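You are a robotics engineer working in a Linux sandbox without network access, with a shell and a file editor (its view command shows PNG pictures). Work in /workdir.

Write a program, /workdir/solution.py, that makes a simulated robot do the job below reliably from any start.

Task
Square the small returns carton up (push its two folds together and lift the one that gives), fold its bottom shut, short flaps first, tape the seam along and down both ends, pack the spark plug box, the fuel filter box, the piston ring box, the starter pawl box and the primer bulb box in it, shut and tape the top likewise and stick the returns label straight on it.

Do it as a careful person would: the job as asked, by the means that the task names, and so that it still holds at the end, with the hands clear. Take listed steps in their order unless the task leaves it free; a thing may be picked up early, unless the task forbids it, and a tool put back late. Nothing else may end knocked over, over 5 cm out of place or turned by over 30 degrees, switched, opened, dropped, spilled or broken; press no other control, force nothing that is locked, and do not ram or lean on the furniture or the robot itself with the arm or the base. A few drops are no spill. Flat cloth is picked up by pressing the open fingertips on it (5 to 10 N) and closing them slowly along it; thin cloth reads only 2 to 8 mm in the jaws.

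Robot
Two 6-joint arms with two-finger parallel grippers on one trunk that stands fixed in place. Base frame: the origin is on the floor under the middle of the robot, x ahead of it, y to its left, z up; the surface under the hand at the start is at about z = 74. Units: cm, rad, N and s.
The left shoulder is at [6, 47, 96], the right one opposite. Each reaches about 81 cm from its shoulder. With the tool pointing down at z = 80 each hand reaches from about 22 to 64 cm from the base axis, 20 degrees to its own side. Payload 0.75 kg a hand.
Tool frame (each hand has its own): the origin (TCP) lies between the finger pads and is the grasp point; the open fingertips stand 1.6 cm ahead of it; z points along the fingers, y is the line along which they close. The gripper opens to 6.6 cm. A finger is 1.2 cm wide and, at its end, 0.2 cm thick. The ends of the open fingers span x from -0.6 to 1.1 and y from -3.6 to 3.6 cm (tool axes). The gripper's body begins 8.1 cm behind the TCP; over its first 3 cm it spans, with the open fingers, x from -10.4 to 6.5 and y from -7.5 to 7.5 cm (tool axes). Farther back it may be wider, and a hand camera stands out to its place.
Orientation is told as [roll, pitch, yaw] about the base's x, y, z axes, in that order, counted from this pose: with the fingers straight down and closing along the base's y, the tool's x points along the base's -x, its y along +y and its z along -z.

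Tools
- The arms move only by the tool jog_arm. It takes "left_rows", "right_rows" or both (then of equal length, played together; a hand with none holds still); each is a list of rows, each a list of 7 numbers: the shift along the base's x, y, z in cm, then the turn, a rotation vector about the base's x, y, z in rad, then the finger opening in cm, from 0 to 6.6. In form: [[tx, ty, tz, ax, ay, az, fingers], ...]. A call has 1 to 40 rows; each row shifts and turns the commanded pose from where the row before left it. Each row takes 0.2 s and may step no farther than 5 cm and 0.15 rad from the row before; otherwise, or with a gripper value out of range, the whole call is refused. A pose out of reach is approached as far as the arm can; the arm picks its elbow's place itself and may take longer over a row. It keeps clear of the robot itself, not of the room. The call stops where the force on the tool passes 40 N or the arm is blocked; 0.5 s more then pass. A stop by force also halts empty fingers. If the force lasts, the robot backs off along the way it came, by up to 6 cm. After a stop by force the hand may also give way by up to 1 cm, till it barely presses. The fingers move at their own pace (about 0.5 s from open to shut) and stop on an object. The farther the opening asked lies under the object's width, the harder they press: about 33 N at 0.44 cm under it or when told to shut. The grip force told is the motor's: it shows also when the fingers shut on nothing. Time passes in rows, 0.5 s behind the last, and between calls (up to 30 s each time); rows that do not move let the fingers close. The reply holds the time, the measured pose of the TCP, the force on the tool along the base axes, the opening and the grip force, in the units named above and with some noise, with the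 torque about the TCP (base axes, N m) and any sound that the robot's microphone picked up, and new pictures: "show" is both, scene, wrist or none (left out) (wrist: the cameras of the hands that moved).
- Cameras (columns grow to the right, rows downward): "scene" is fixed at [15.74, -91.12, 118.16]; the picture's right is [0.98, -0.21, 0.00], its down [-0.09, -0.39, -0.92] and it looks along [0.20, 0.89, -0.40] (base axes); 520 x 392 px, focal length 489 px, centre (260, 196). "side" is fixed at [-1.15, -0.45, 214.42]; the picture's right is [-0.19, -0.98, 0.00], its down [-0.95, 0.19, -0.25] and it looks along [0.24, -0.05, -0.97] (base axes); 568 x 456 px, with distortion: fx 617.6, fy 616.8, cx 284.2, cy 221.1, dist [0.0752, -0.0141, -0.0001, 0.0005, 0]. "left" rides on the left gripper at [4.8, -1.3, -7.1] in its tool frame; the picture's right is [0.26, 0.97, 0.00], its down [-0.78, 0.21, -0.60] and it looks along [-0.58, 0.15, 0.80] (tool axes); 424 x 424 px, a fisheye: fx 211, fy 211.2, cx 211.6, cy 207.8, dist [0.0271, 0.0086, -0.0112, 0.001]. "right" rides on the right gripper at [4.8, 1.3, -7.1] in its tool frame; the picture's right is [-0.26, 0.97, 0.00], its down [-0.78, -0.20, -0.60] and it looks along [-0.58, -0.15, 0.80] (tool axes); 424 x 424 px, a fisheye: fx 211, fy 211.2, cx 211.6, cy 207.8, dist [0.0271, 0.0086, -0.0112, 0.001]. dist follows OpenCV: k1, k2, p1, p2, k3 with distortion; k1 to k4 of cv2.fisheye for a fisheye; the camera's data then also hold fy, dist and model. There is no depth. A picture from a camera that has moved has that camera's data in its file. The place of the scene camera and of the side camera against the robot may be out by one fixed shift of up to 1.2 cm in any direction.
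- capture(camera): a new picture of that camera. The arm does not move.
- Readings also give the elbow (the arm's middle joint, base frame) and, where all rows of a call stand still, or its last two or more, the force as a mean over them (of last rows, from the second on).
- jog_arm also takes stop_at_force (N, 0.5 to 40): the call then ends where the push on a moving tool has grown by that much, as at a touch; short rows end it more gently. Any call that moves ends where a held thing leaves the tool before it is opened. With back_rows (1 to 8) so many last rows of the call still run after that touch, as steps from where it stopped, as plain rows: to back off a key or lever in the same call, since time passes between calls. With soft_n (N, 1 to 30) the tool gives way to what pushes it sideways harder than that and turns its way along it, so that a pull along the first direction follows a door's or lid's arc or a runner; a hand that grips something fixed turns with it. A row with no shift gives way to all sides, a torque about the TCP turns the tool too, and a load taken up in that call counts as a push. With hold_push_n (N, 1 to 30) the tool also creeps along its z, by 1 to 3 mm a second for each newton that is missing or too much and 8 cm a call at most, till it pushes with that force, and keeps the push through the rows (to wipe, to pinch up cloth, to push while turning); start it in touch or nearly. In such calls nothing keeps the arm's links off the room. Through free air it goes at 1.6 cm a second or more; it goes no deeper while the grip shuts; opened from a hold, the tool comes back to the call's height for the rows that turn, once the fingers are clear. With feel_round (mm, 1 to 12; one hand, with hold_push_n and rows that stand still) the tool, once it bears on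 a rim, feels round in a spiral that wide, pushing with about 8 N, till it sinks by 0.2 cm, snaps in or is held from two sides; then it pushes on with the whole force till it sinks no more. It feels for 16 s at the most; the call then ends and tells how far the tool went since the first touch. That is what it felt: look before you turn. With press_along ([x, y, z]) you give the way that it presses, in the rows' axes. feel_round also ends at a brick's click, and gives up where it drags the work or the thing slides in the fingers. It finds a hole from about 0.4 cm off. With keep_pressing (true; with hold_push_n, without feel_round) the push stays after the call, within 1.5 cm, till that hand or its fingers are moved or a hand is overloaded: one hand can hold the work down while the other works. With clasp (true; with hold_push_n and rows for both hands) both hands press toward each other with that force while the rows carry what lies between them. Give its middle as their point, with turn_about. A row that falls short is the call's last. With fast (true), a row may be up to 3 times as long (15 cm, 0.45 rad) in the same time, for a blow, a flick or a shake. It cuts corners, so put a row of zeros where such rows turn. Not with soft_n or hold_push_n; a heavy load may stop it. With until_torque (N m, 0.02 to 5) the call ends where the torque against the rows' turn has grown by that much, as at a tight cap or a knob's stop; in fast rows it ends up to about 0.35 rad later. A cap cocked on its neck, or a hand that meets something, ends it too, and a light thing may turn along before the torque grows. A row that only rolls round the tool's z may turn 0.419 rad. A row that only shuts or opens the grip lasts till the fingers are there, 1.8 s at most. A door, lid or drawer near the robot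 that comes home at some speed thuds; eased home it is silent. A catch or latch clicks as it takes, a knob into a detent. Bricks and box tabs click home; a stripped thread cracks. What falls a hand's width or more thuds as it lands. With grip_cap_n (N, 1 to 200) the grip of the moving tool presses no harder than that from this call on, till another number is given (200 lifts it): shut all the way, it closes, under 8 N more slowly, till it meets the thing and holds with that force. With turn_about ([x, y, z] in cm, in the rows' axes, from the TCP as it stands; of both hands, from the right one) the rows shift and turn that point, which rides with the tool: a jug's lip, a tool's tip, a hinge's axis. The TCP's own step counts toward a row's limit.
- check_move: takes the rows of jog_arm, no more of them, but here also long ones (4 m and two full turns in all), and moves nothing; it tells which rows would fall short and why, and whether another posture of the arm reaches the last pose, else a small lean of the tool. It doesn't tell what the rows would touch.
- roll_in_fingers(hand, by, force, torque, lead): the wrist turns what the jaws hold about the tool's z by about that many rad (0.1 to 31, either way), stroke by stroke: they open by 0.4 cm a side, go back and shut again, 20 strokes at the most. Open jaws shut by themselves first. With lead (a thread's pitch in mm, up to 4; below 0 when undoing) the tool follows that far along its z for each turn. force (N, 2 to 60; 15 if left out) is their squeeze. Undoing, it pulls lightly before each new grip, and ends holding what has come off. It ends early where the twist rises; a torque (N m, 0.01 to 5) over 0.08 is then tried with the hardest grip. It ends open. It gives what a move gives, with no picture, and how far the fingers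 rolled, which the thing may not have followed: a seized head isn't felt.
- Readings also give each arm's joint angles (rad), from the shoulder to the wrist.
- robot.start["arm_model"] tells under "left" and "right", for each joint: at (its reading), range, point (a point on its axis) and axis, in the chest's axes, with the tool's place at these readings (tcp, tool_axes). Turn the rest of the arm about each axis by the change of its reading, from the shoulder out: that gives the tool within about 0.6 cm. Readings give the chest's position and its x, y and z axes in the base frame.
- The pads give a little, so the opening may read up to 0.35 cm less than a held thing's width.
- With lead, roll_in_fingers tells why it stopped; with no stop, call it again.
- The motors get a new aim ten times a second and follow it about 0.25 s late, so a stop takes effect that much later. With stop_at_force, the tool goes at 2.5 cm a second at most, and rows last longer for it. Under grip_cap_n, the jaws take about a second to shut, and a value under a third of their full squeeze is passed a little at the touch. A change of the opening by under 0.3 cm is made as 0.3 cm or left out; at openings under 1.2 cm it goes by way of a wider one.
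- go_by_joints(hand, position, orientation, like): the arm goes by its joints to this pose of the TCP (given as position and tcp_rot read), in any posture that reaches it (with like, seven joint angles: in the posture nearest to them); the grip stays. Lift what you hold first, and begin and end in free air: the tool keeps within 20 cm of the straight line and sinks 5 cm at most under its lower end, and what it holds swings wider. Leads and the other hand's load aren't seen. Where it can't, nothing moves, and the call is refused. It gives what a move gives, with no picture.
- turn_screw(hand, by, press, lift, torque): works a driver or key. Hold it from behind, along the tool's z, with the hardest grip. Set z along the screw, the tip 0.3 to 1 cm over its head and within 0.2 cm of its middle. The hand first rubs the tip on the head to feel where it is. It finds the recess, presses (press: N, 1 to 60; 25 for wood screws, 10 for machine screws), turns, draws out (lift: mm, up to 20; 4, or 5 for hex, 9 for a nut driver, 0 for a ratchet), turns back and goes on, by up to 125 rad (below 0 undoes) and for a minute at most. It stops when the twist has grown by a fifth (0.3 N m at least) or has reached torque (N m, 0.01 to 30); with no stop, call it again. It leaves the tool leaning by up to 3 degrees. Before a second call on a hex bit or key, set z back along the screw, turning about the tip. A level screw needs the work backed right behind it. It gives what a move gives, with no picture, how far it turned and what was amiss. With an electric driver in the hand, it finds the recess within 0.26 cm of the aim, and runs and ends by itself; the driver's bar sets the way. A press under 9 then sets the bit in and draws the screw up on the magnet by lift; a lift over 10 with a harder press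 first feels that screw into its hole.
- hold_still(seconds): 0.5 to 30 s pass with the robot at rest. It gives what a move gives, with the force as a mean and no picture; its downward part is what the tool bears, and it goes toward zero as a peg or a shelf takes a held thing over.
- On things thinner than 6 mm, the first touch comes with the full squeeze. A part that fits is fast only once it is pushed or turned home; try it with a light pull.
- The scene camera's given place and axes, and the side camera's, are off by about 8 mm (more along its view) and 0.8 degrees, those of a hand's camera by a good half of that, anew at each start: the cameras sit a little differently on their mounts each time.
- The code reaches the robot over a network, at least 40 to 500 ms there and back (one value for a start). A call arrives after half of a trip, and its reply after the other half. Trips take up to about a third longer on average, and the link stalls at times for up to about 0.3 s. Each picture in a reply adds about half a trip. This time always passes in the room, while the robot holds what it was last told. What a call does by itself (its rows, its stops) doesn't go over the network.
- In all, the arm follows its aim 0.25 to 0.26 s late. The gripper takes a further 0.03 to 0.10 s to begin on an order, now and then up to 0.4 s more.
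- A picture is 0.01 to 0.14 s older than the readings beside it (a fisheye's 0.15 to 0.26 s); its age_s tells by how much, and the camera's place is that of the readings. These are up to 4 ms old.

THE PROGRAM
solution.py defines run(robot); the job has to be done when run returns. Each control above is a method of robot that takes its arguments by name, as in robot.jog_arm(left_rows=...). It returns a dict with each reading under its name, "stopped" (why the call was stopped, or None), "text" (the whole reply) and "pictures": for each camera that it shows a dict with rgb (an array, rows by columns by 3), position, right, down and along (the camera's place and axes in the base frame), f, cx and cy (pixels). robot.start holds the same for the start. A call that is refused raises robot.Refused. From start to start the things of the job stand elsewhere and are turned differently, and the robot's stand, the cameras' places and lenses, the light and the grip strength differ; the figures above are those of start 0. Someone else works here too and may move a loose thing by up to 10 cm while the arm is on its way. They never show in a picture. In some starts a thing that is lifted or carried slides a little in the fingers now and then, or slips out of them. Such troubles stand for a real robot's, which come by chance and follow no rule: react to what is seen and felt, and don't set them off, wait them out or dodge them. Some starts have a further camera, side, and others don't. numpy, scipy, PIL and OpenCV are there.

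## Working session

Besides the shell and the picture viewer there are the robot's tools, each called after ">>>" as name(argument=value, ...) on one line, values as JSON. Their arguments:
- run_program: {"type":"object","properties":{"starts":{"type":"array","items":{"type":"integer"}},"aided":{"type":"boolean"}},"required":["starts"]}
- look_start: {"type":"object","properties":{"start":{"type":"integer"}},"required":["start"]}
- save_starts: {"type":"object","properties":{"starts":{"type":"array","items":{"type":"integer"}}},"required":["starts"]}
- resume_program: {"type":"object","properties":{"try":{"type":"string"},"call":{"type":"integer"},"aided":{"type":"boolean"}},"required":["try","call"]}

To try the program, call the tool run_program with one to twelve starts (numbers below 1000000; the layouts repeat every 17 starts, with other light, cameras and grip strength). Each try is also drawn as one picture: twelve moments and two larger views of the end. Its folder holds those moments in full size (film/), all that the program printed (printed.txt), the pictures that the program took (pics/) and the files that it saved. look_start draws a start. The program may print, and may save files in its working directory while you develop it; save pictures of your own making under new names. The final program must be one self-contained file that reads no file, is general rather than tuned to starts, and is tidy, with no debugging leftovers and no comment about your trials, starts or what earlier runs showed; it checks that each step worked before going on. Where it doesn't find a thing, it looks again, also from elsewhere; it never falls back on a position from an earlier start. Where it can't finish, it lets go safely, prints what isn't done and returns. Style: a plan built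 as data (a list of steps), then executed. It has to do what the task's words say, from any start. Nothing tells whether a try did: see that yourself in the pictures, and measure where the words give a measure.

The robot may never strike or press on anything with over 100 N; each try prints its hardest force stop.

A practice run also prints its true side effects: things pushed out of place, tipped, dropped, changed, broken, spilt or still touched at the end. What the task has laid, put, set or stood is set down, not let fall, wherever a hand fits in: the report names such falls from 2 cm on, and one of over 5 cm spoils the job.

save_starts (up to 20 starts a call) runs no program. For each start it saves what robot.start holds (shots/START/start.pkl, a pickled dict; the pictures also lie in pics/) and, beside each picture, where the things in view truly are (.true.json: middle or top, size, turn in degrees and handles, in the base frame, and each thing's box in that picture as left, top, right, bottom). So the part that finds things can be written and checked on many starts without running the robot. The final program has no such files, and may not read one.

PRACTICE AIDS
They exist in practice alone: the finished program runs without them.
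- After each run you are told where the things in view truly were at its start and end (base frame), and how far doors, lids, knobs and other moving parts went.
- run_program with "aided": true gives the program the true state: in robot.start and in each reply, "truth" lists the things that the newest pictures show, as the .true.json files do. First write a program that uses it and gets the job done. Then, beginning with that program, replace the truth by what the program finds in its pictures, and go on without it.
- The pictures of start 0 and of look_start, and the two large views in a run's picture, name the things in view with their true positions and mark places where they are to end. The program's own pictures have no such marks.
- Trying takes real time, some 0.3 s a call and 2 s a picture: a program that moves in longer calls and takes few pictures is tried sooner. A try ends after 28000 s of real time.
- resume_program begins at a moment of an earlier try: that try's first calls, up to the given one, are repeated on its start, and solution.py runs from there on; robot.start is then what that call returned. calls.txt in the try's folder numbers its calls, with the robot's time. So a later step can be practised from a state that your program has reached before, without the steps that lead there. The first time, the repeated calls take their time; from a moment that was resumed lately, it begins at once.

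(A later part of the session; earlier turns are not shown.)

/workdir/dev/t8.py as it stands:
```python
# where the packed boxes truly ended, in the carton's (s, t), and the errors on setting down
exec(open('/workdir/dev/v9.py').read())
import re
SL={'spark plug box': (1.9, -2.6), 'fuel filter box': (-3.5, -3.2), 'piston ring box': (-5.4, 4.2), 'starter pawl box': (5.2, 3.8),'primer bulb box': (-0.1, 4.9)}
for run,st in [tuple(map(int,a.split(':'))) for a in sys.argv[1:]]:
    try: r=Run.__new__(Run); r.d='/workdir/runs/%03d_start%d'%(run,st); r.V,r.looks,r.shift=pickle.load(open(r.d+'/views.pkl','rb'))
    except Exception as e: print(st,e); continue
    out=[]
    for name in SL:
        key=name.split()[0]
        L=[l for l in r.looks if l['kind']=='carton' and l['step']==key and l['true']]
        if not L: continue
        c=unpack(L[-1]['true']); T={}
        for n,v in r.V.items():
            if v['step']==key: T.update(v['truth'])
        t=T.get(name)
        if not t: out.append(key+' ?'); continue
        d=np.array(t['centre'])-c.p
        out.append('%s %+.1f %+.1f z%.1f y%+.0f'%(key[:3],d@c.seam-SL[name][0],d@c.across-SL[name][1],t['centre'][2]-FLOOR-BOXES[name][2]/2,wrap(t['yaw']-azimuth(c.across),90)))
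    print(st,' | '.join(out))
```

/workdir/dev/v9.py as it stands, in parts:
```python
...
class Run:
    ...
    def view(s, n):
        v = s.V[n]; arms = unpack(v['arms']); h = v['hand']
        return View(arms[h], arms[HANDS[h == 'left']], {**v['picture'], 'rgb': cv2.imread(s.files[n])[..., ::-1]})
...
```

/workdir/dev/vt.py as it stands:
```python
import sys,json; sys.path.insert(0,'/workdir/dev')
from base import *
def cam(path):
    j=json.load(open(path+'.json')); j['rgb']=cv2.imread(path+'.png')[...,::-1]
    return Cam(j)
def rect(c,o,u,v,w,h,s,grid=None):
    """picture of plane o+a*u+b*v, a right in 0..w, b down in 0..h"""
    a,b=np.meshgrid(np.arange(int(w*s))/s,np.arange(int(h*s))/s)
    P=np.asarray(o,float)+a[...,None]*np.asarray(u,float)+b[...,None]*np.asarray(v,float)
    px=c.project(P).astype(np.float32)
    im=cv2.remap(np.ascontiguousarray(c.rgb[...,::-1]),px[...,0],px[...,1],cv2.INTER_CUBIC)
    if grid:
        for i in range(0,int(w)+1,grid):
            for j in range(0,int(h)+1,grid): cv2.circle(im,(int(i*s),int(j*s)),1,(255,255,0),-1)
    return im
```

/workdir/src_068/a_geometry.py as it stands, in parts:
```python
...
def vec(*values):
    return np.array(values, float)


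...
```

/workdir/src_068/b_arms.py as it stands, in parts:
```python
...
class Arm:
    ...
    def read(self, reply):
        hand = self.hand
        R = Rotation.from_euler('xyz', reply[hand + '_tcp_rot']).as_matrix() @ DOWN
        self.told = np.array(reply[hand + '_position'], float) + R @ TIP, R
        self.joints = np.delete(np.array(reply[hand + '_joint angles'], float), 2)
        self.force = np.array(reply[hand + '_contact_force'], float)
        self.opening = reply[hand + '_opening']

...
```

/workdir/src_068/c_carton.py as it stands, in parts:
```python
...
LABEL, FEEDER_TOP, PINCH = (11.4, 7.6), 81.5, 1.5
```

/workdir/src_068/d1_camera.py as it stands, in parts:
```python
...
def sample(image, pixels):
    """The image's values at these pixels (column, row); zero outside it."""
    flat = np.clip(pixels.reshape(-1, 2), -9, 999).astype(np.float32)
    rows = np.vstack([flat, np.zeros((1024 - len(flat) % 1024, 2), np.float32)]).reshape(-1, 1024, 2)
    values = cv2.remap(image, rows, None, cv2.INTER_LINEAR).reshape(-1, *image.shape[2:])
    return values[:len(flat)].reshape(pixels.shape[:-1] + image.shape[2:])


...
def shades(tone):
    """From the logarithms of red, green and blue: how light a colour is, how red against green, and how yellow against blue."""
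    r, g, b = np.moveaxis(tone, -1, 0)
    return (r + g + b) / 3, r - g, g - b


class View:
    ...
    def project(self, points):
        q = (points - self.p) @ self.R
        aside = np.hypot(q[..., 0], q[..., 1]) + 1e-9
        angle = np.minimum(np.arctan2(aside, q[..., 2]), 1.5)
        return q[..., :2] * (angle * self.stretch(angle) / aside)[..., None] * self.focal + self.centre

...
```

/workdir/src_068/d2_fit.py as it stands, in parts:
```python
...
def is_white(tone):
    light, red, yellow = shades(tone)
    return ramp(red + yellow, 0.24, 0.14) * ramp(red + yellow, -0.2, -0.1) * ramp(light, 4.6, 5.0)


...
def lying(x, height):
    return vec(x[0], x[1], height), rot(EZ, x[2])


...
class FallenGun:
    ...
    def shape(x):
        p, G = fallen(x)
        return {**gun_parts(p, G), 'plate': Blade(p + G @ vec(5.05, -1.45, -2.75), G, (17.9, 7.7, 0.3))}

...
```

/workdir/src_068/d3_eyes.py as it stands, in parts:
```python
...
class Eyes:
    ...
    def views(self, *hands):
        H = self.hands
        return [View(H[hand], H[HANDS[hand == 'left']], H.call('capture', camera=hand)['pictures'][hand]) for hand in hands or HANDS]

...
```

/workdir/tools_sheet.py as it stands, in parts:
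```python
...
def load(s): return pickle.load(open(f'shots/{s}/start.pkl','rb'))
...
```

View /workdir/view/a.png

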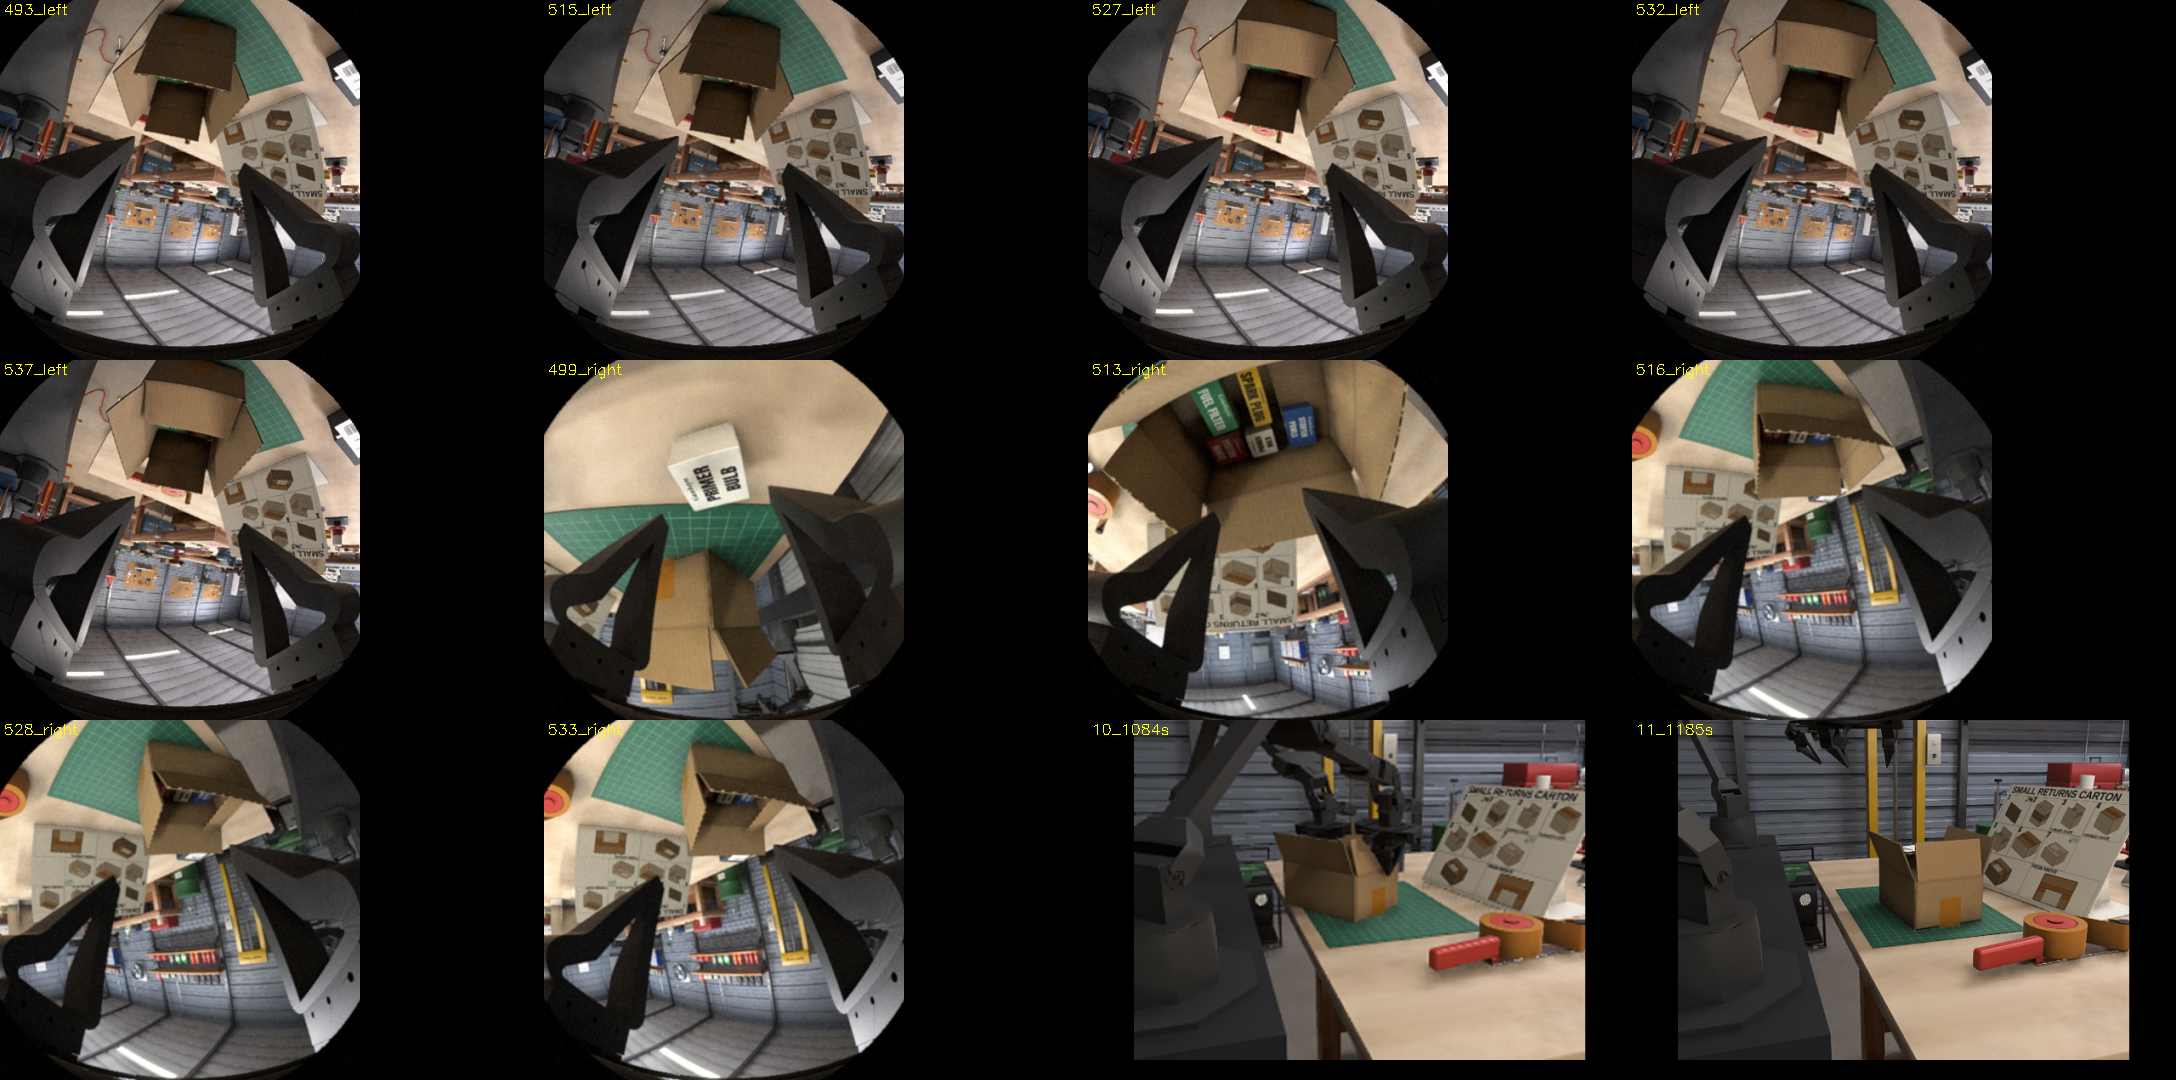

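```bash
cd /workdir && python mont.py 69_62 0.7 4 '*_left@-7~-3' '*_right@-7~-3' && cp view/a.png view/b.png && python mont.py 69_62 0.6 3 'film/09*' 'film/10*' 'film/11*' && python -c "
import cv2,numpy as np
a=cv2.imread('view/a.png');b=cv2.imread('view/b.png');W=max(a.shape[1],b.shape[1])
f=lambda i:np.pad(i,((0,0),(0,W-i.shape[1]),(0,0)))
cv2.imwrite('view/a.png',np.vstack([f(b),f(a)]))"; grep -n hold_still runs/069_start62/calls.txt | tail -5; tail -3 runs/069_start62/calls.txt
```

```text
(594, 1188, 3)
(240, 1152, 3)
64:64 171.6 s hold_still
76:76 226.8 s hold_still
87:87 277.6 s hold_still
108:108 345.2 s hold_still
634:634 1414.3 s hold_still
656 1554.3 s capture
657 1586.3 s jog_arm
658 1589.7 s jog_arm
```

View /workdir/view/a.png

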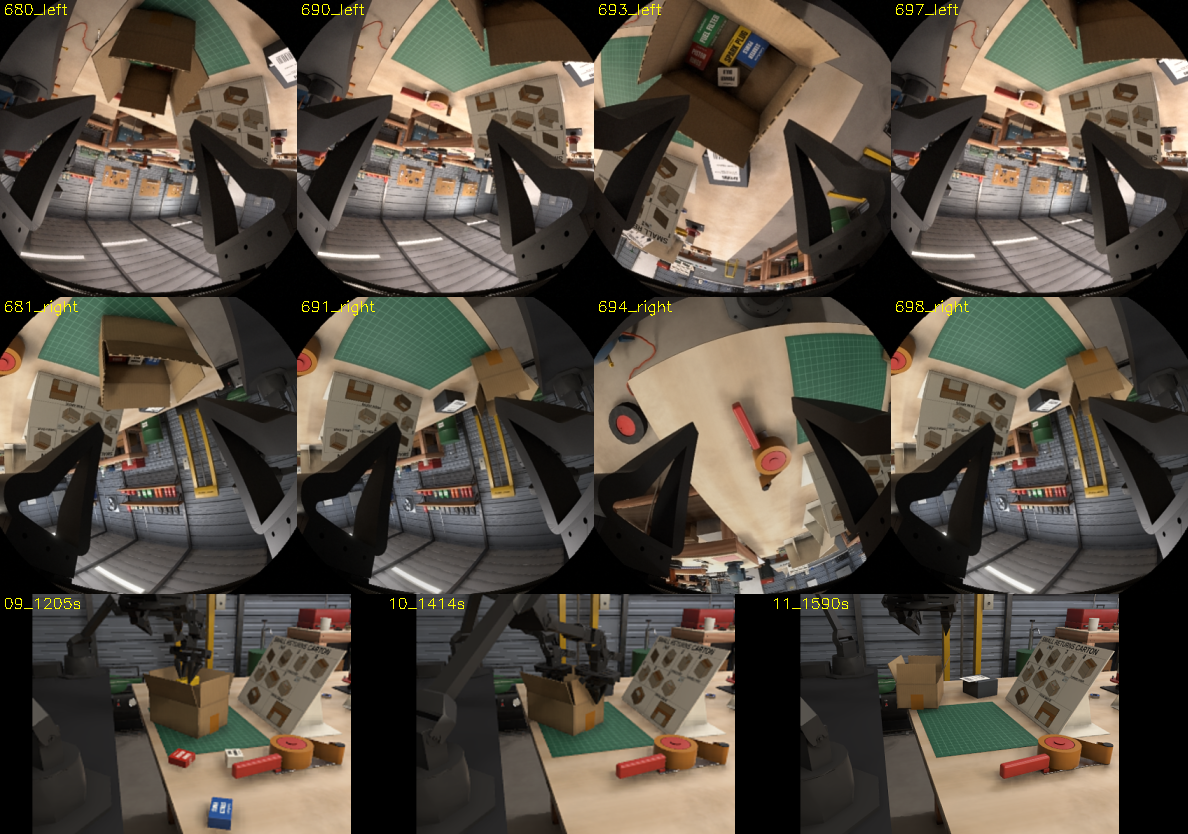

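```bash
cd /workdir && ls runs/069_start51/pics/*.png | tail -16 | xargs -n1 basename | tr '\n' ' '; python mont.py 69_51 0.85 4 '*_left@-12~' ; sed -n '/def label/,/^$/p;/def held_label/,/^$/p' src/d3_eyes.py
```

```text
807_right.png 809_left.png 810_right.png 813_left.png 814_right.png 818_left.png 823_left.png 824_right.png 826_left.png 827_right.png 829_left.png 830_right.png 832_left.png 833_right.png 835_left.png 836_right.png (1080, 1440, 3)
    def held_label(self, way):
        """How far the label in the left hand is shifted to the left and turned."""
        aside, turn, support = find_held_label(self.views('right'), self.hands['left'].pose[0], way)
        if support < SEEN:
            raise Failed('the label is not to be seen in the hand')
        return aside, turn

    def label(self, x, height, *hands):
        """The label's place and turn, if it lies flat near x at this height."""
        model = lambda x: {'label': Solid(*lying(x, height), (*LABEL, 0.02))}
        x, support, _ = best_fit(self.views(*hands), model, [x + turn * EZ for turn in (0, -12, 12)], (1, 1, 6), is_white, SEEN)
        return x if support > SEEN else None
```

View /workdir/view/a.png

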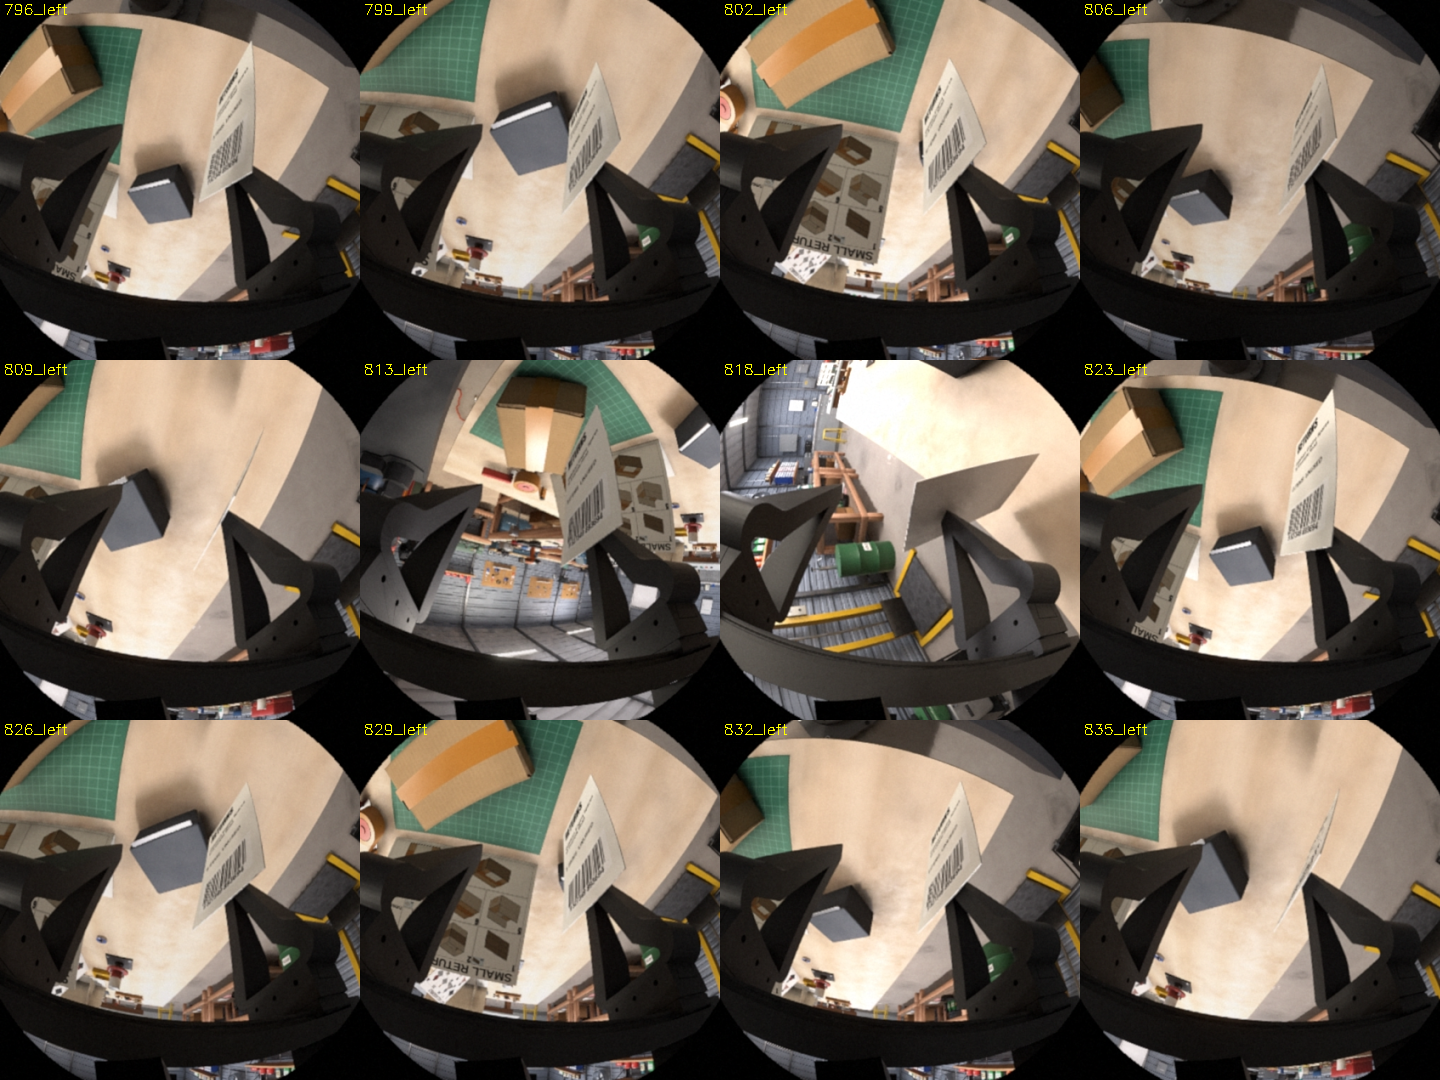

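```bash
cd /workdir && ls runs/069_start51/pics/*.png | tail -34 | xargs -n1 basename | tr '\n' ' '; python mont.py 69_51 1.1 3 '*_left@-18~-12' ; cat src/d3_eyes.py | sed -n 1,140p
```

```text
765_left.png 770_left.png 771_right.png 773_left.png 774_right.png 778_left.png 783_left.png 784_right.png 786_left.png 787_right.png 791_left.png 796_left.png 797_right.png 799_left.png 800_right.png 802_left.png 803_right.png 806_left.png 807_right.png 809_left.png 810_right.png 813_left.png 814_right.png 818_left.png 823_left.png 824_right.png 826_left.png 827_right.png 829_left.png 830_right.png 832_left.png 833_right.png 835_left.png 836_right.png (932, 1398, 3)
# ---------------------------------------------------------------- looking

# Poses from which both hands look at the mat: the way and lean of the fingers, their spin, their distance, and whether the wrist is bent back.
TOUR = ((35, 40, 0, 26, False), (110, 25, -60, 26, False), (95, 55, 30, 34, False),
        (95, 55, -150, 34, True), (35, 40, -120, 26, True), (35, 40, 90, 26, True))
# Poses from which the right hand looks over its side of the table: the place, and the way and lean of the fingers. The left hand mirrors them.
SURVEY = (((36, -35, 100), EY, 8), ((50, -33, 97), EX, 8))
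WIDER_SURVEY = (((42, -18, 104), EX, 8), ((30, -42, 95), EX, 8), ((48, -44, 95), EY, 8))
FAR_SURVEY = (((44, -24, 104), EX, 18), ((50, -35, 106), EX, 8), ((41, -44, 103), EX, 12), ((62, -32, 106), EX, 35))
WORKSPACE = vec(14, -64), vec(96, 64)
SEEN = 0.35  # the share of its edges by which a thing counts as seen


class Eyes:
    """Finds the things in the pictures of the hands' cameras, and keeps where they were last seen."""

    def __init__(self, hands):
        self.hands = hands
        self.mat = None
        self.places = {}

    def views(self, *hands):
        H = self.hands
        return [View(H[hand], H[HANDS[hand == 'left']], H.call('capture', camera=hand)['pictures'][hand]) for hand in hands or HANDS]

    def survey(self, poses, hands=HANDS):
        views = []
        for place, way, lean in poses:
            mirrors = {hand: vec(1, SIDE[hand], 1) for hand in hands}
            self.hands.swing(**{hand: (place * mirror, tool(leaning(way * mirror, lean), x=-EX), OPEN) for hand, mirror in mirrors.items()})
            views += self.views(*hands)
        return views

    def calibrate(self):
        """Looks at the mat from many poses to learn how the arms and cameras are off, and tells all that was seen."""
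        views = []
        for middle in (vec(42, 0, MAT), vec(39, 3, MAT)):
            for way, lean, spin, distance, bent in TOUR:
                fingers = {hand: leaning(heading(SIDE[hand] * way), lean) for hand in HANDS}
                self.hands.swing(bent=bent, **{hand: (middle - distance * z, rot(z, SIDE[hand] * spin) @ tool(z, x=-EZ), OPEN) for hand, z in fingers.items()})
                views += self.views()
            views += self.survey(SURVEY)
            flaws, mat, misfit = calibrate(views)
            if misfit < 0.3:
                break
        else:
            raise Failed('the mat is not seen well enough')
        self.mat = mat
        for hand in HANDS:
            self.hands[hand].adopt(flaws[hand])
        for view in views:
            view.other.calibrate(flaws[view.other.hand])
            view.mask()
        return views

    def solids(self, but=()):
        """The things on the table, as they were last seen."""
        solids = [solid for name, x in self.places.items() if name not in but for solid in KINDS[name].shape(x).values()]
        if 'label' in self.places and 'label' not in but:
            p, R = lying(self.places['label'], (TABLE + FEEDER_TOP) / 2)
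            solids.append(Solid(p + 2.6 * R[:, 0], R, (12, 12, FEEDER_TOP - TABLE)))
        return solids

    def obstacles(self, but=()):
        """The table, the robot's own deck, the leaning board behind the mat, and the things."""
        mat, lean = vec(38, 2, MAT) if self.mat is None else self.mat, rot(EY, 30)
        return [Solid(mat + vec(21, 0, -10.2 + 8 * (not self.places)), np.eye(3), (80, 200, 20)), Solid(vec(-13, 0, 63.3), np.eye(3), (60, 160, 40)),
                Solid(mat + vec(18, 2, 0) + 15 * lean[:, 2], lean, (0.5, 46, 30))] + self.solids(but)

    def spot(self, name, views, near=None):
        """Looks for a thing in these pictures, near a place or all over the table, and notes where it lies. Tells whether it is there."""
        low, high = WORKSPACE if near is None else (near[:2] - 16, near[:2] + 16)
        skip = self.solids(but=[name]) + [Solid(self.mat, np.eye(3), (31, 41, 1))] * (KINDS[name].colour is is_green)
        x, support = KINDS[name].find(views, low, high, skip)
        if support > SEEN:
            self.places[name] = x
        return support > SEEN

    def find(self, name, views=()):
        """Finds a thing in the pictures given, or else looks round for it."""
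        if views and self.spot(name, views):
            return
        views = self.survey(SURVEY)
        if not self.spot(name, views) and not self.spot(name, views + self.survey(WIDER_SURVEY)):
            raise Failed('the %s is not to be seen' % name)

    def still_there(self, name, *hands):
        """Looks at a thing again and notes where it is now. Tells whether it lay about where it was thought to."""
        views, old = self.views(*hands), self.places[name]
        x, support = KINDS[name].refit(views, old, 0.6)
        if support > SEEN:
            self.places[name] = x
        elif not self.spot(name, views, old):
            self.find(name)
            return False
        new = self.places[name]
        return norm((new - old)[:2]) < 1.5 and abs(wrap(new[2] - old[2])) < 12

    def redness(self, hand, *patches):
        """How red, against green, each of these patches of points is in a hand's picture."""
        view, = self.views(hand)
        return [np.median(shades(sample(view.tone, view.project(points)))[1]) for points in patches]

    def carton(self, c, flaps):
        """Finds the standing carton and the angles of these flaps: where it is thought to be, then round that place, then from elsewhere."""
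        views = self.views()
        for reach, poses, enough in ((0, (), 0.3), (8, (), 0.27), (12, SURVEY[:1], 0.22)):
            views += self.survey(poses)
            found, support = find_carton(views, c, flaps, reach)
            if support > enough:
                return found
        raise Failed('the carton is not to be seen standing on the mat')

    def rather(self, other, c):
        """Whether the carton looks more like this other one than as it is thought to be."""
        views = self.views()
        return refit_carton(views, other)[1] > refit_carton(views, c)[1] + 0.04

    def held_gun(self, held, around):
        """How the gun lies in the right hand."""
        for _ in range(2):
            found, support = find_held_gun(self.views(), self.hands['right'].pose, held, around)
            if support > 0.22:
                return found
        raise Failed('the tape gun is not to be seen in the hand')

    def held_label(self, way):
        """How far the label in the left hand is shifted to the left and turned."""
        aside, turn, support = find_held_label(self.views('right'), self.hands['left'].pose[0], way)
        if support < SEEN:
            raise Failed('the label is not to be seen in the hand')
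        return aside, turn

    def label(self, x, height, *hands):
        """The label's place and turn, if it lies flat near x at this height."""
        model = lambda x: {'label': Solid(*lying(x, height), (*LABEL, 0.02))}
        x, support, _ = best_fit(self.views(*hands), model, [x + turn * EZ for turn in (0, -12, 12)], (1, 1, 6), is_white, SEEN)
        return x if support > SEEN else None

    def packed(self, hand, c, name):
```

View /workdir/view/a.png

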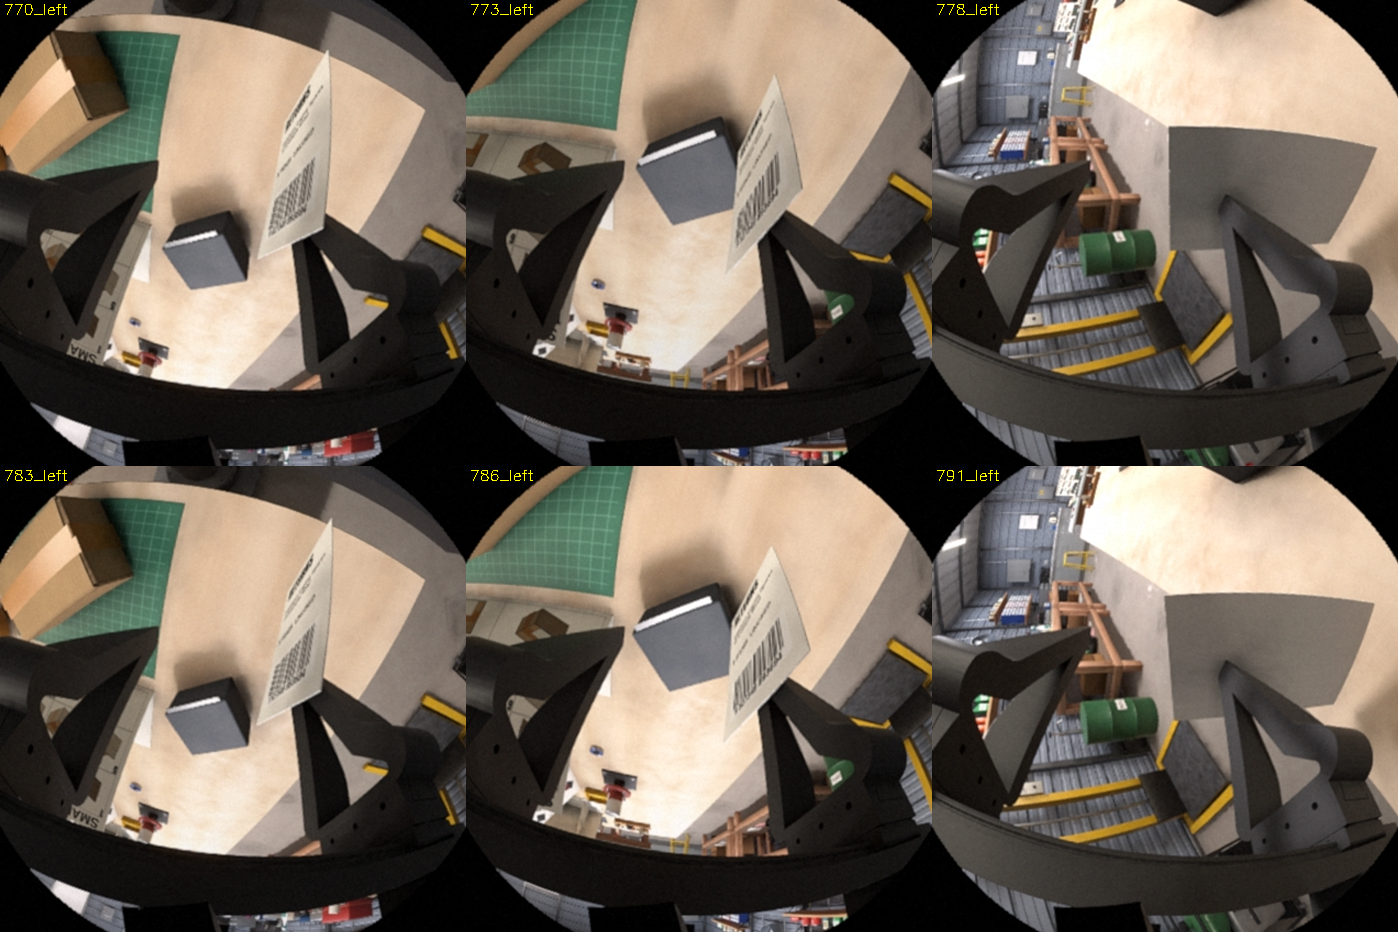

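```bash
cd /workdir && python mont.py 69_51 0.8 4 '*_left@-26~-18' ; sed -n 140,154p src/d3_eyes.py; cat src/d2_fit.py | sed -n 1,175p
```

```text
(678, 1356, 3)
    def packed(self, hand, c, name):
        """Whether a box is seen at its place on the carton's floor."""
        model = lambda x: {**c.panels(), name: Solid(*lying(x, FLOOR + BOXES[name][2] / 2), BOXES[name])}
        colour = lambda tone: np.maximum(KINDS[name].colour(tone), 1 - is_card(tone))
        return fit(self.views(hand), model, self.places[name], (0.6, 0.6, 7), colour, [name])[1] > 0.2

    @staticmethod
    def taped(views, c, end):
        """Which spots of the seam are taped, from its middle toward an end (-1 or 1) and down the wall there."""
        way = end * c.seam
        spots = [(c.top + s * way, way, EZ) for s in (np.arange(6) + 0.5) * LONG / 12]
        spots += [(c.top + (LONG / 2 + BOARD) * way - h * EZ, EZ, way) for h in (1.1, 2.8, 4.2)]
        return [max(tape_contrast(view, *spot) for view in views) > 0.07 for spot in spots]


# ---------------------------------------------------------------- fitting shapes to pictures

ROUNDS = 1, 0.35, 0.12  # a fit searches over these shares of its spread, one after the other


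def seen_marks(view, parts, watched):
    """The marks on the watched parts' edges that this picture shows: a function from the parts to their points, and their directions."""
    marks = {k: parts[k].marks(view.p, 5 * norm(parts[k].p - view.p) / view.focal[0]) for k in watched}
    points = lambda parts: np.vstack([parts[k].p + local * parts[k].half @ parts[k].R.T for k, (local, _) in marks.items()])
    owner = np.repeat(np.arange(len(marks)), [len(local) for local, _ in marks.values()])
    at = points(parts)
    seen = sample(view.clear, view.project(at)) > 0.9
    for k, part in parts.items():
        seen &= ~part.hides(view.p, at) | np.array([other == k for other in marks])[owner]
    along = np.vstack([way @ parts[k].R.T for k, (_, way) in marks.items()])
    return lambda parts: points(parts)[seen], along[seen], np.array([parts[k].p for k in marks])[owner[seen]]


def edges_across(view, pixels, normals, reach, colour):
    """For lines across the marks, from outside to inside in half pixels: how clearly an edge of a thing of this colour lies at each place."""
    at = pixels[:, None] + np.arange(-reach, reach + 0.1, 0.5)[:, None] * normals[:, None]
    along = normals[:, None, ::-1] * vec(-1, 1)
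    sx, sy = (sum(sample(slope, at + t * along) for t in (-1.5, 0, 1.5)) / 3 for slope in view.slopes)
    nx, ny = normals.T[..., None, None].astype(np.float32)
    across, aside, tone = sx * nx + sy * ny, sy * nx - sx * ny, sample(view.tone, at)
    steep = np.linalg.norm(across, axis=-1)
    peak = (steep >= np.roll(steep, 1, 1)) & (steep > np.roll(steep, -1, 1))
    contrast = np.maximum(0, steep - 2 * np.linalg.norm(aside, axis=-1)) / np.exp(tone).mean(-1)
    found = peak * contrast / (contrast + 0.04) * (0.3 + 0.7 * np.roll(colour(tone), -5, 1)) * sample(view.clear, at)
    found[:, :2] = found[:, -5:] = 0
    return found


def fit(views, model, x, spread, colour, watched=None, rounds=ROUNDS):
    """The values near x at which the edges of model(x), a dict of solids, lie best on edges in the pictures.
    Tells them, the share of the marks that find an edge, and how many marks there are."""
    rng, x, spread = np.random.default_rng(0), np.array(x, float), np.array(spread, float)
    for share in rounds:
        parts, nudged = model(x), [model(x + 0.01 * share * spread * d) for d in np.eye(len(x))]
        lines = []
        for view in views:
            points, along, middles = seen_marks(view, parts, watched or list(parts))
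            pixels, normals = view.normals(points(parts), along)
            normals *= np.where(((view.project(middles) - pixels) * normals).sum(1) < 0, -1, 1)[:, None]
            lines.append((view, pixels, normals, np.column_stack([((view.project(points(other)) - pixels) * normals).sum(1) * 100 for other in nudged])))
        J = np.vstack([line[3] for line in lines])
        if len(J) < 8:
            return x, 0.0, len(J)
        travel = np.percentile(np.linalg.norm(J, axis=1), 85)
        reach, width = int(min(2.2 * travel, 34)) + 6, np.clip(travel / 6, 0.9, 2.5)
        found = np.vstack([edges_across(*line[:3], reach, colour) for line in lines if len(line[1])])
        table = np.max([np.roll(found, k, 1) * math.exp(-0.5 * (k / 2 / width) ** 2) for k in range(-int(5 * width), int(5 * width) + 1)], axis=0)
        table[:, [0, -1]] = 0
        support = lambda tries: table[np.arange(len(J)), np.clip(np.rint(2 * (tries @ J.T + reach)).astype(int), 0, 4 * reach)].mean(1)
        tries = rng.normal(size=(12 * 4 ** min(len(x), 4), len(x)))
        for blur in (0.3, 0.2, 0.12, 0.07, 0.04, 0.02):
            best = tries[np.argsort(0.004 * (tries ** 2).sum(1) - support(tries))[:10]]
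            tries = np.vstack([best, np.repeat(best, 5 * len(x), axis=0) + blur * rng.normal(size=(50 * len(x), len(x)))])
        x = x + best[0] * share * spread
    return x, float(support(best[:1])[0]), len(J)


def search(views, colour, shape, height, low, high, turns, count=4, skip=()):
    """The likeliest places and turns, between two corners of the table, of a patch of this colour whose shape is that of these solids."""
    cell = 0.4
    grid = np.stack(np.meshgrid(np.arange(low[0], high[0], cell), np.arange(low[1], high[1], cell), [height], indexing='ij'), -1)[:, :, 0]
    weights = [sample(view.clear, view.project(grid)) / ((grid - view.p) ** 2).sum(-1) ** 2 for view in views]
    plan = sum(w * colour(sample(view.tone, view.project(grid))) for view, w in zip(views, weights)) / (sum(weights) + 1e-12)
    for solid in skip:
        plan *= solid.distance(grid * vec(1, 1, 0) + solid.p[2] * EZ) > 1
    steps = cell * np.arange(-1, 1.001, 1 / int((max(np.abs(solid.corners()).max() for solid in shape) + 4) / cell))
    steps = steps / (steps[1] - steps[0]) * cell
    stencil = np.stack(np.meshgrid(steps, steps, [0], indexing='ij'), -1)[:, :, 0]
    scores = []
    for turn in turns:
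        away = np.min([solid.distance(stencil @ rot(EZ, turn) + solid.p[2] * EZ) for solid in shape], axis=0)
        inside, round_it = away < 0, (away > 0.6) & (away < 2.5)
        scores.append(cv2.filter2D(plan, -1, inside / inside.sum() - 1.3 * round_it / round_it.sum(), borderType=cv2.BORDER_CONSTANT))
    scores, places = np.array(scores), []
    for _ in range(count):
        k, i, j = np.unravel_index(scores.argmax(), scores.shape)
        places.append((vec(*grid[i, j, :2], turns[k]), scores[k, i, j]))
        scores[:, np.linalg.norm(grid - grid[i, j], axis=-1) < 4] = -1
    return places


def best_fit(views, model, starts, spread, colour, enough, watched=None, rounds=ROUNDS):
    """Fits from one start after the other, till enough of the marks find an edge."""
    best = None, -1, 0
    for x in starts:
        best = max(best, fit(views, model, x, spread, colour, watched, rounds), key=lambda result: result[1])
        if best[1] > enough:
            break
    return best


# ---------------------------------------------------------------- what the things look like

def is_white(tone):
    light, red, yellow = shades(tone)
    return ramp(red + yellow, 0.24, 0.14) * ramp(red + yellow, -0.2, -0.1) * ramp(light, 4.6, 5.0)


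def is_card(tone):
    _, red, yellow = shades(tone)
    return ramp(yellow, 0.2, 0.28) * ramp(red, 0.05, 0.13)


def is_red(tone):
    _, red, yellow = shades(tone)
    return ramp(red - yellow, 0.15, 0.4)


def is_green(tone):
    _, red, yellow = shades(tone)
    return ramp(yellow - red, 0.15, 0.35) * ramp(red, 0.05, -0.05)


def is_blue(tone):
    return ramp(shades(tone)[2], -0.03, -0.15)


def is_yellow(tone):
    _, red, yellow = shades(tone)
    return ramp(yellow - red, 0.2, 0.4) * ramp(red, 0, 0.08)


def is_gun(tone):
    return np.maximum(is_red(tone), is_card(tone))


def flat_carton(x):
    n = heading(x[2] + 90)
    return Carton(vec(x[0], x[1], MAT + 0.61), np.column_stack([n, EZ, np.cross(n, EZ)]), 2)


def placed(c, x):
    """The carton moved on the table to x: its middle, its turn and, where given, the angle between its walls."""
    moved = copy.copy(c)
    moved.p, moved.R, moved.angle = vec(x[0], x[1], c.p[2]), rot(EZ, x[2]) @ c.R, x[3] if len(x) > 3 else c.angle
    return moved


def folded(c, flap, angle):
    moved = copy.copy(c)
    moved.flaps = {**c.flaps, flap: angle}
    return moved


def gun_parts(p, G):
    return {'handle': Solid(p + G @ HANDLE, G, (12.75, 2.0, 3.1)), 'roll': Drum(p + G @ ROLL, G, (2 * ROLL_RADIUS, 2 * ROLL_RADIUS, 4.77)),
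            'hub': Drum(p + G @ (ROLL + 2.41 * EZ), G, (7.58, 7.58, 0.2)), 'roller': Drum(p + G @ ROLLER, G, (2.34, 2.34, 5.0))}


def lying(x, height):
    return vec(x[0], x[1], height), rot(EZ, x[2])


def fallen(x):
    """The gun's pose for x: its roll's place, its turn, its roll's height, how far its nose points up and how far it is rolled about its length."""
    G = rot(EZ, x[2]) @ rot(EY, -x[4]) @ rot(EX, x[5])
    return vec(x[0], x[1], x[3]) - G @ ROLL, G


def at_rest(place, roll):
    """That x for a gun that rests on the table at a place, rolled so far: flat, overturned or on an edge."""
    height, pitch = (np.interp(roll, (0, 90, 180, 270), values, period=360) for values in ((3.05, 5.9, 2.6, 5.42), (0, 6.8, 0, 20.6)))
    return vec(*place[:3], TABLE + height, pitch, roll)


class Kind:
    """How a thing looks as it lies at x (its place and turn): its solids, its colour, its top's height and the turns that it may have."""

    def __init__(self, shape, colour, height, turns, printed=False):
        self.shape, self.colour, self.height, self.turns = shape, colour, height, turns
```

View /workdir/view/a.png

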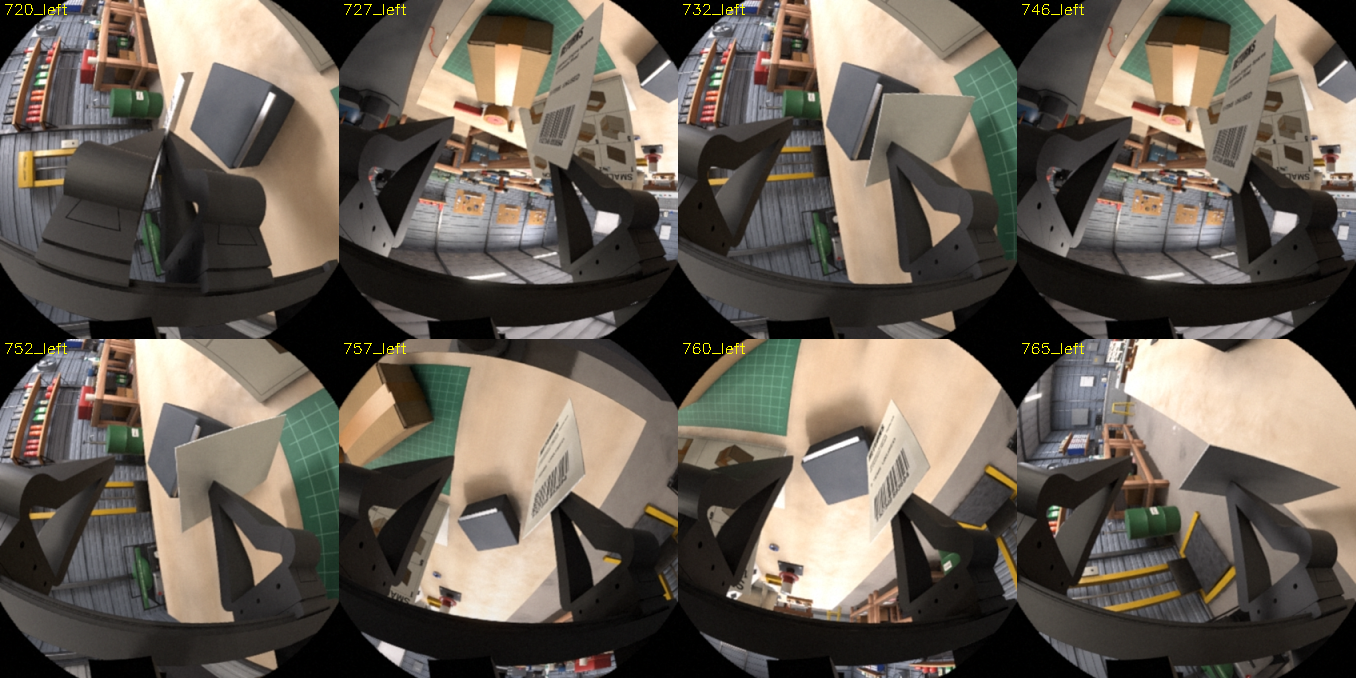

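```bash
cd /workdir && cat dev/vload.py | head -20; cat > dev/t10.py <<'EOF'
exec(open('/workdir/dev/v9.py').read())
for d in sorted(glob.glob('/workdir/runs/06[1-3]_start*')):
    run,st=int(d.split('/')[-1][:3]),int(d.split('start')[-1])
    if not os.path.exists(d+'/views.pkl'): continue
    V,looks,shift=pickle.load(open(d+'/views.pkl','rb'))
    ns=[n for n,v in V.items() if v['step']=='label1' and v['hand']=='left']
    L=[l for l in looks if l['kind']=='thing' and l['name']=='label']
    if not ns or not L: continue
    r=Run(run,st); p,axes=lying(L[0]['found'],FEEDER_TOP)
    pts=np.array([p+axes@vec(a,b,0) for a in np.linspace(-1,5,7) for b in np.linspace(-3,3,7)])
    out=[]
    for n in ns:
        v=r.view(n); tone=sample(v.tone,v.project(pts)); out.append('%.2f(l%.1f c%.1f)'%(is_white(tone).mean(),np.median(shades(tone)[0]),sample(v.clear,v.project(pts)).mean()))
    print(run,st,*out)
EOF
python dev/t10.py
```

```text
import pickle, glob, time, sys, os
for _f in ['a_geometry', 'b_arms', 'c_carton'] + [os.path.basename(f)[:-3] for f in sorted(glob.glob('/workdir/src/d[12]_*.py'))]: exec(compile(open('/workdir/src/%s.py' % _f).read(), _f, 'exec'))
np.set_printoptions(precision=2, suppress=True, linewidth=200)
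def arm_of(s, h, cal=None):
    a = object.__new__(Arm); a.hand = h; a.joints = s['joints'][h]; a.told = s['told'][h]; a.opening = s['opening'][h]
    a.calibrate(cal[h] if cal else FLAWS * 0); return a
def shots(start): return pickle.load(open(glob.glob('/workdir/runs/05[789]_start%d/shots.pkl' % start)[0], 'rb'))
def bgr(v, gamma=1): return np.uint8(255 * np.clip((np.exp(v.tone) - 10) / 255, 0, 1) ** gamma)[..., ::-1].copy()
def sheet(ims, cols, name='a'):
    H, W = max(i.shape[0] for i in ims), max(i.shape[1] for i in ims)
    ims = [cv2.copyMakeBorder(i, 0, H - i.shape[0], 0, W - i.shape[1], 0) for i in ims]; ims += [ims[0] * 0] * (-len(ims) % cols)
    cv2.imwrite('/workdir/view/%s.png' % name, np.vstack([np.hstack(ims[i:i + cols]) for i in range(0, len(ims), cols)]))
def view_of(s, cal):
    return View(arm_of(s, s['hand'], cal), arm_of(s, [h for h in HANDS if h != s['hand']][0], cal), s['picture'])
def overlay(v, parts, crop=None, scale=2, mask=True, gamma=0.8, centre=None):
    im = bgr(v, gamma)
    if mask: im[(v.clear < .5) & ((np.indices(v.clear.shape).sum(0) % 4) == 0)] = (255, 0, 255)
    im = cv2.resize(im, None, fx=scale, fy=scale, interpolation=cv2.INTER_CUBIC)
    if parts:
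        px = v.project(seen_marks(v, parts, list(parts))[0](parts))
61 1 1.00(l5.5 c1.0) 0.02(l4.6 c1.0)
61 11 1.00(l5.5 c1.0) 0.12(l4.7 c1.0)
61 7 1.00(l5.5 c1.0) 0.22(l4.7 c1.0)
62 1 0.99(l5.4 c1.0) 0.45(l4.8 c1.0)
62 20 1.00(l5.6 c1.0) 0.46(l4.8 c1.0)
62 26 0.99(l5.5 c1.0) 0.05(l4.8 c1.0)
63 34 0.97(l5.4 c1.0) 0.04(l4.6 c1.0)
63 39 1.00(l5.6 c1.0) 0.26(l4.7 c1.0)
63 40 1.00(l5.5 c1.0) 0.08(l4.6 c0.9)
63 44 1.00(l5.6 c1.0) 0.19(l4.7 c1.0)
63 47 1.00(l5.5 c1.0) 0.20(l4.7 c1.0)
63 48 1.00(l5.5 c1.0) 0.02(l4.6 c1.0)
63 49 1.00(l5.6 c1.0) 1.00(l5.6 c0.7) 0.61(l5.6 c0.3) 1.00(l5.6 c1.0) 1.00(l5.6 c0.8) 0.87(l5.6 c0.5) 1.00(l5.6 c1.0) 1.00(l5.6 c1.0) 0.97(l5.6 c0.9) 0.65(l5.6 c0.3) 0.99(l5.6 c1.0) 0.80(l5.4 c0.8)
```

```bash
cd /workdir && python dev/t8.py 61:1 61:7 61:11 62:1 62:20 62:26 63:34 63:36 63:39 63:40 63:44 63:47 63:48 63:49 68:42 68:40 2>&1 | cut -c1-200
```

```text
1 
7 
11 
1 spa +0.0 +0.1 z-0.3 y-1 | fue +0.1 +0.2 z-0.0 y+7 | pis +0.0 +0.1 z0.0 y+1 | sta +0.2 -0.2 z-0.0 y-1 | pri -0.0 +0.1 z-0.3 y-0
20 spa -0.3 -0.1 z-0.3 y+1 | fue -0.1 +0.1 z-0.0 y+0 | pis -0.1 -0.2 z0.0 y+0 | sta -0.0 -0.5 z-0.0 y-1 | pri -0.1 -0.1 z-0.3 y+0
26 spa -0.4 -0.1 z-0.3 y+2 | fue +0.2 +0.3 z-0.0 y+1 | pis -0.6 +0.0 z0.0 y+1 | sta +0.0 -0.0 z-0.0 y-2 | pri -0.0 +0.1 z-0.3 y-0
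34 spa -0.1 -0.3 z-0.3 y+1 | fue -0.1 -0.4 z-0.0 y-0 | pis -0.2 -0.0 z0.0 y-0 | sta +0.6 -0.1 z-0.0 y+1 | pri -0.2 +0.1 z-0.3 y+1
36 spa -0.3 -0.2 z-0.3 y-1 | fue -0.1 +0.1 z-0.0 y+0 | pis -0.6 +0.0 z0.0 y+0 | sta -0.1 -0.4 z-0.0 y-2 | pri +0.0 -0.3 z-0.3 y-1
39 spa -0.2 +0.1 z-0.3 y+2 | fue +0.2 +0.0 z-0.0 y-0 | pis -0.7 -0.5 z0.0 y+2 | sta -0.1 -0.2 z-0.0 y-2 | pri -0.2 +0.2 z-0.3 y-0
40 spa +0.2 +0.3 z-0.3 y+2 | fue +0.1 +0.1 z-0.0 y-1 | pis -0.2 +0.1 z0.0 y+0 | sta +0.9 +0.1 z-0.0 y-4 | pri -0.1 +0.2 z-0.3 y+0
44 spa -0.1 -0.2 z-0.3 y-1 | fue -0.5 +0.0 z-0.0 y-1 | pis -0.4 +0.2 z0.0 y+0 | sta +0.2 +0.2 z-0.0 y-3 | pri -0.2 +0.1 z-0.3 y+0
47 spa -0.3 +0.1 z-0.3 y+1 | fue -0.2 -0.0 z0.1 y+0 | pis -0.2 -0.1 z0.0 y+0 | sta +0.4 -0.4 z-0.0 y+1 | pri -0.2 +0.1 z-0.3 y+0
48 spa +0.1 +0.1 z-0.3 y-0 | fue +0.0 -0.1 z-0.0 y+1 | pis -0.2 -0.4 z0.0 y+1 | sta +0.2 -0.3 z-0.0 y+4 | pri -0.2 +0.0 z-0.3 y+1
49 spa +0.1 +0.3 z-0.1 y-3 | fue +0.1 -0.1 z-0.0 y+1 | pis -0.0 -0.4 z0.0 y+0 | sta +0.5 -0.5 z-0.0 y+3 | pri -0.1 +0.2 z-0.3 y-1
42 fue -0.8 +0.2 z-0.0 y-0 | pis -0.1 +0.1 z0.0 y+1 | sta +0.6 +0.1 z-0.0 y-2 | pri +0.2 +0.3 z-0.3 y-1
40 [Errno 2] No such file or directory: '/workdir/runs/068_start40/views.pkl'
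```

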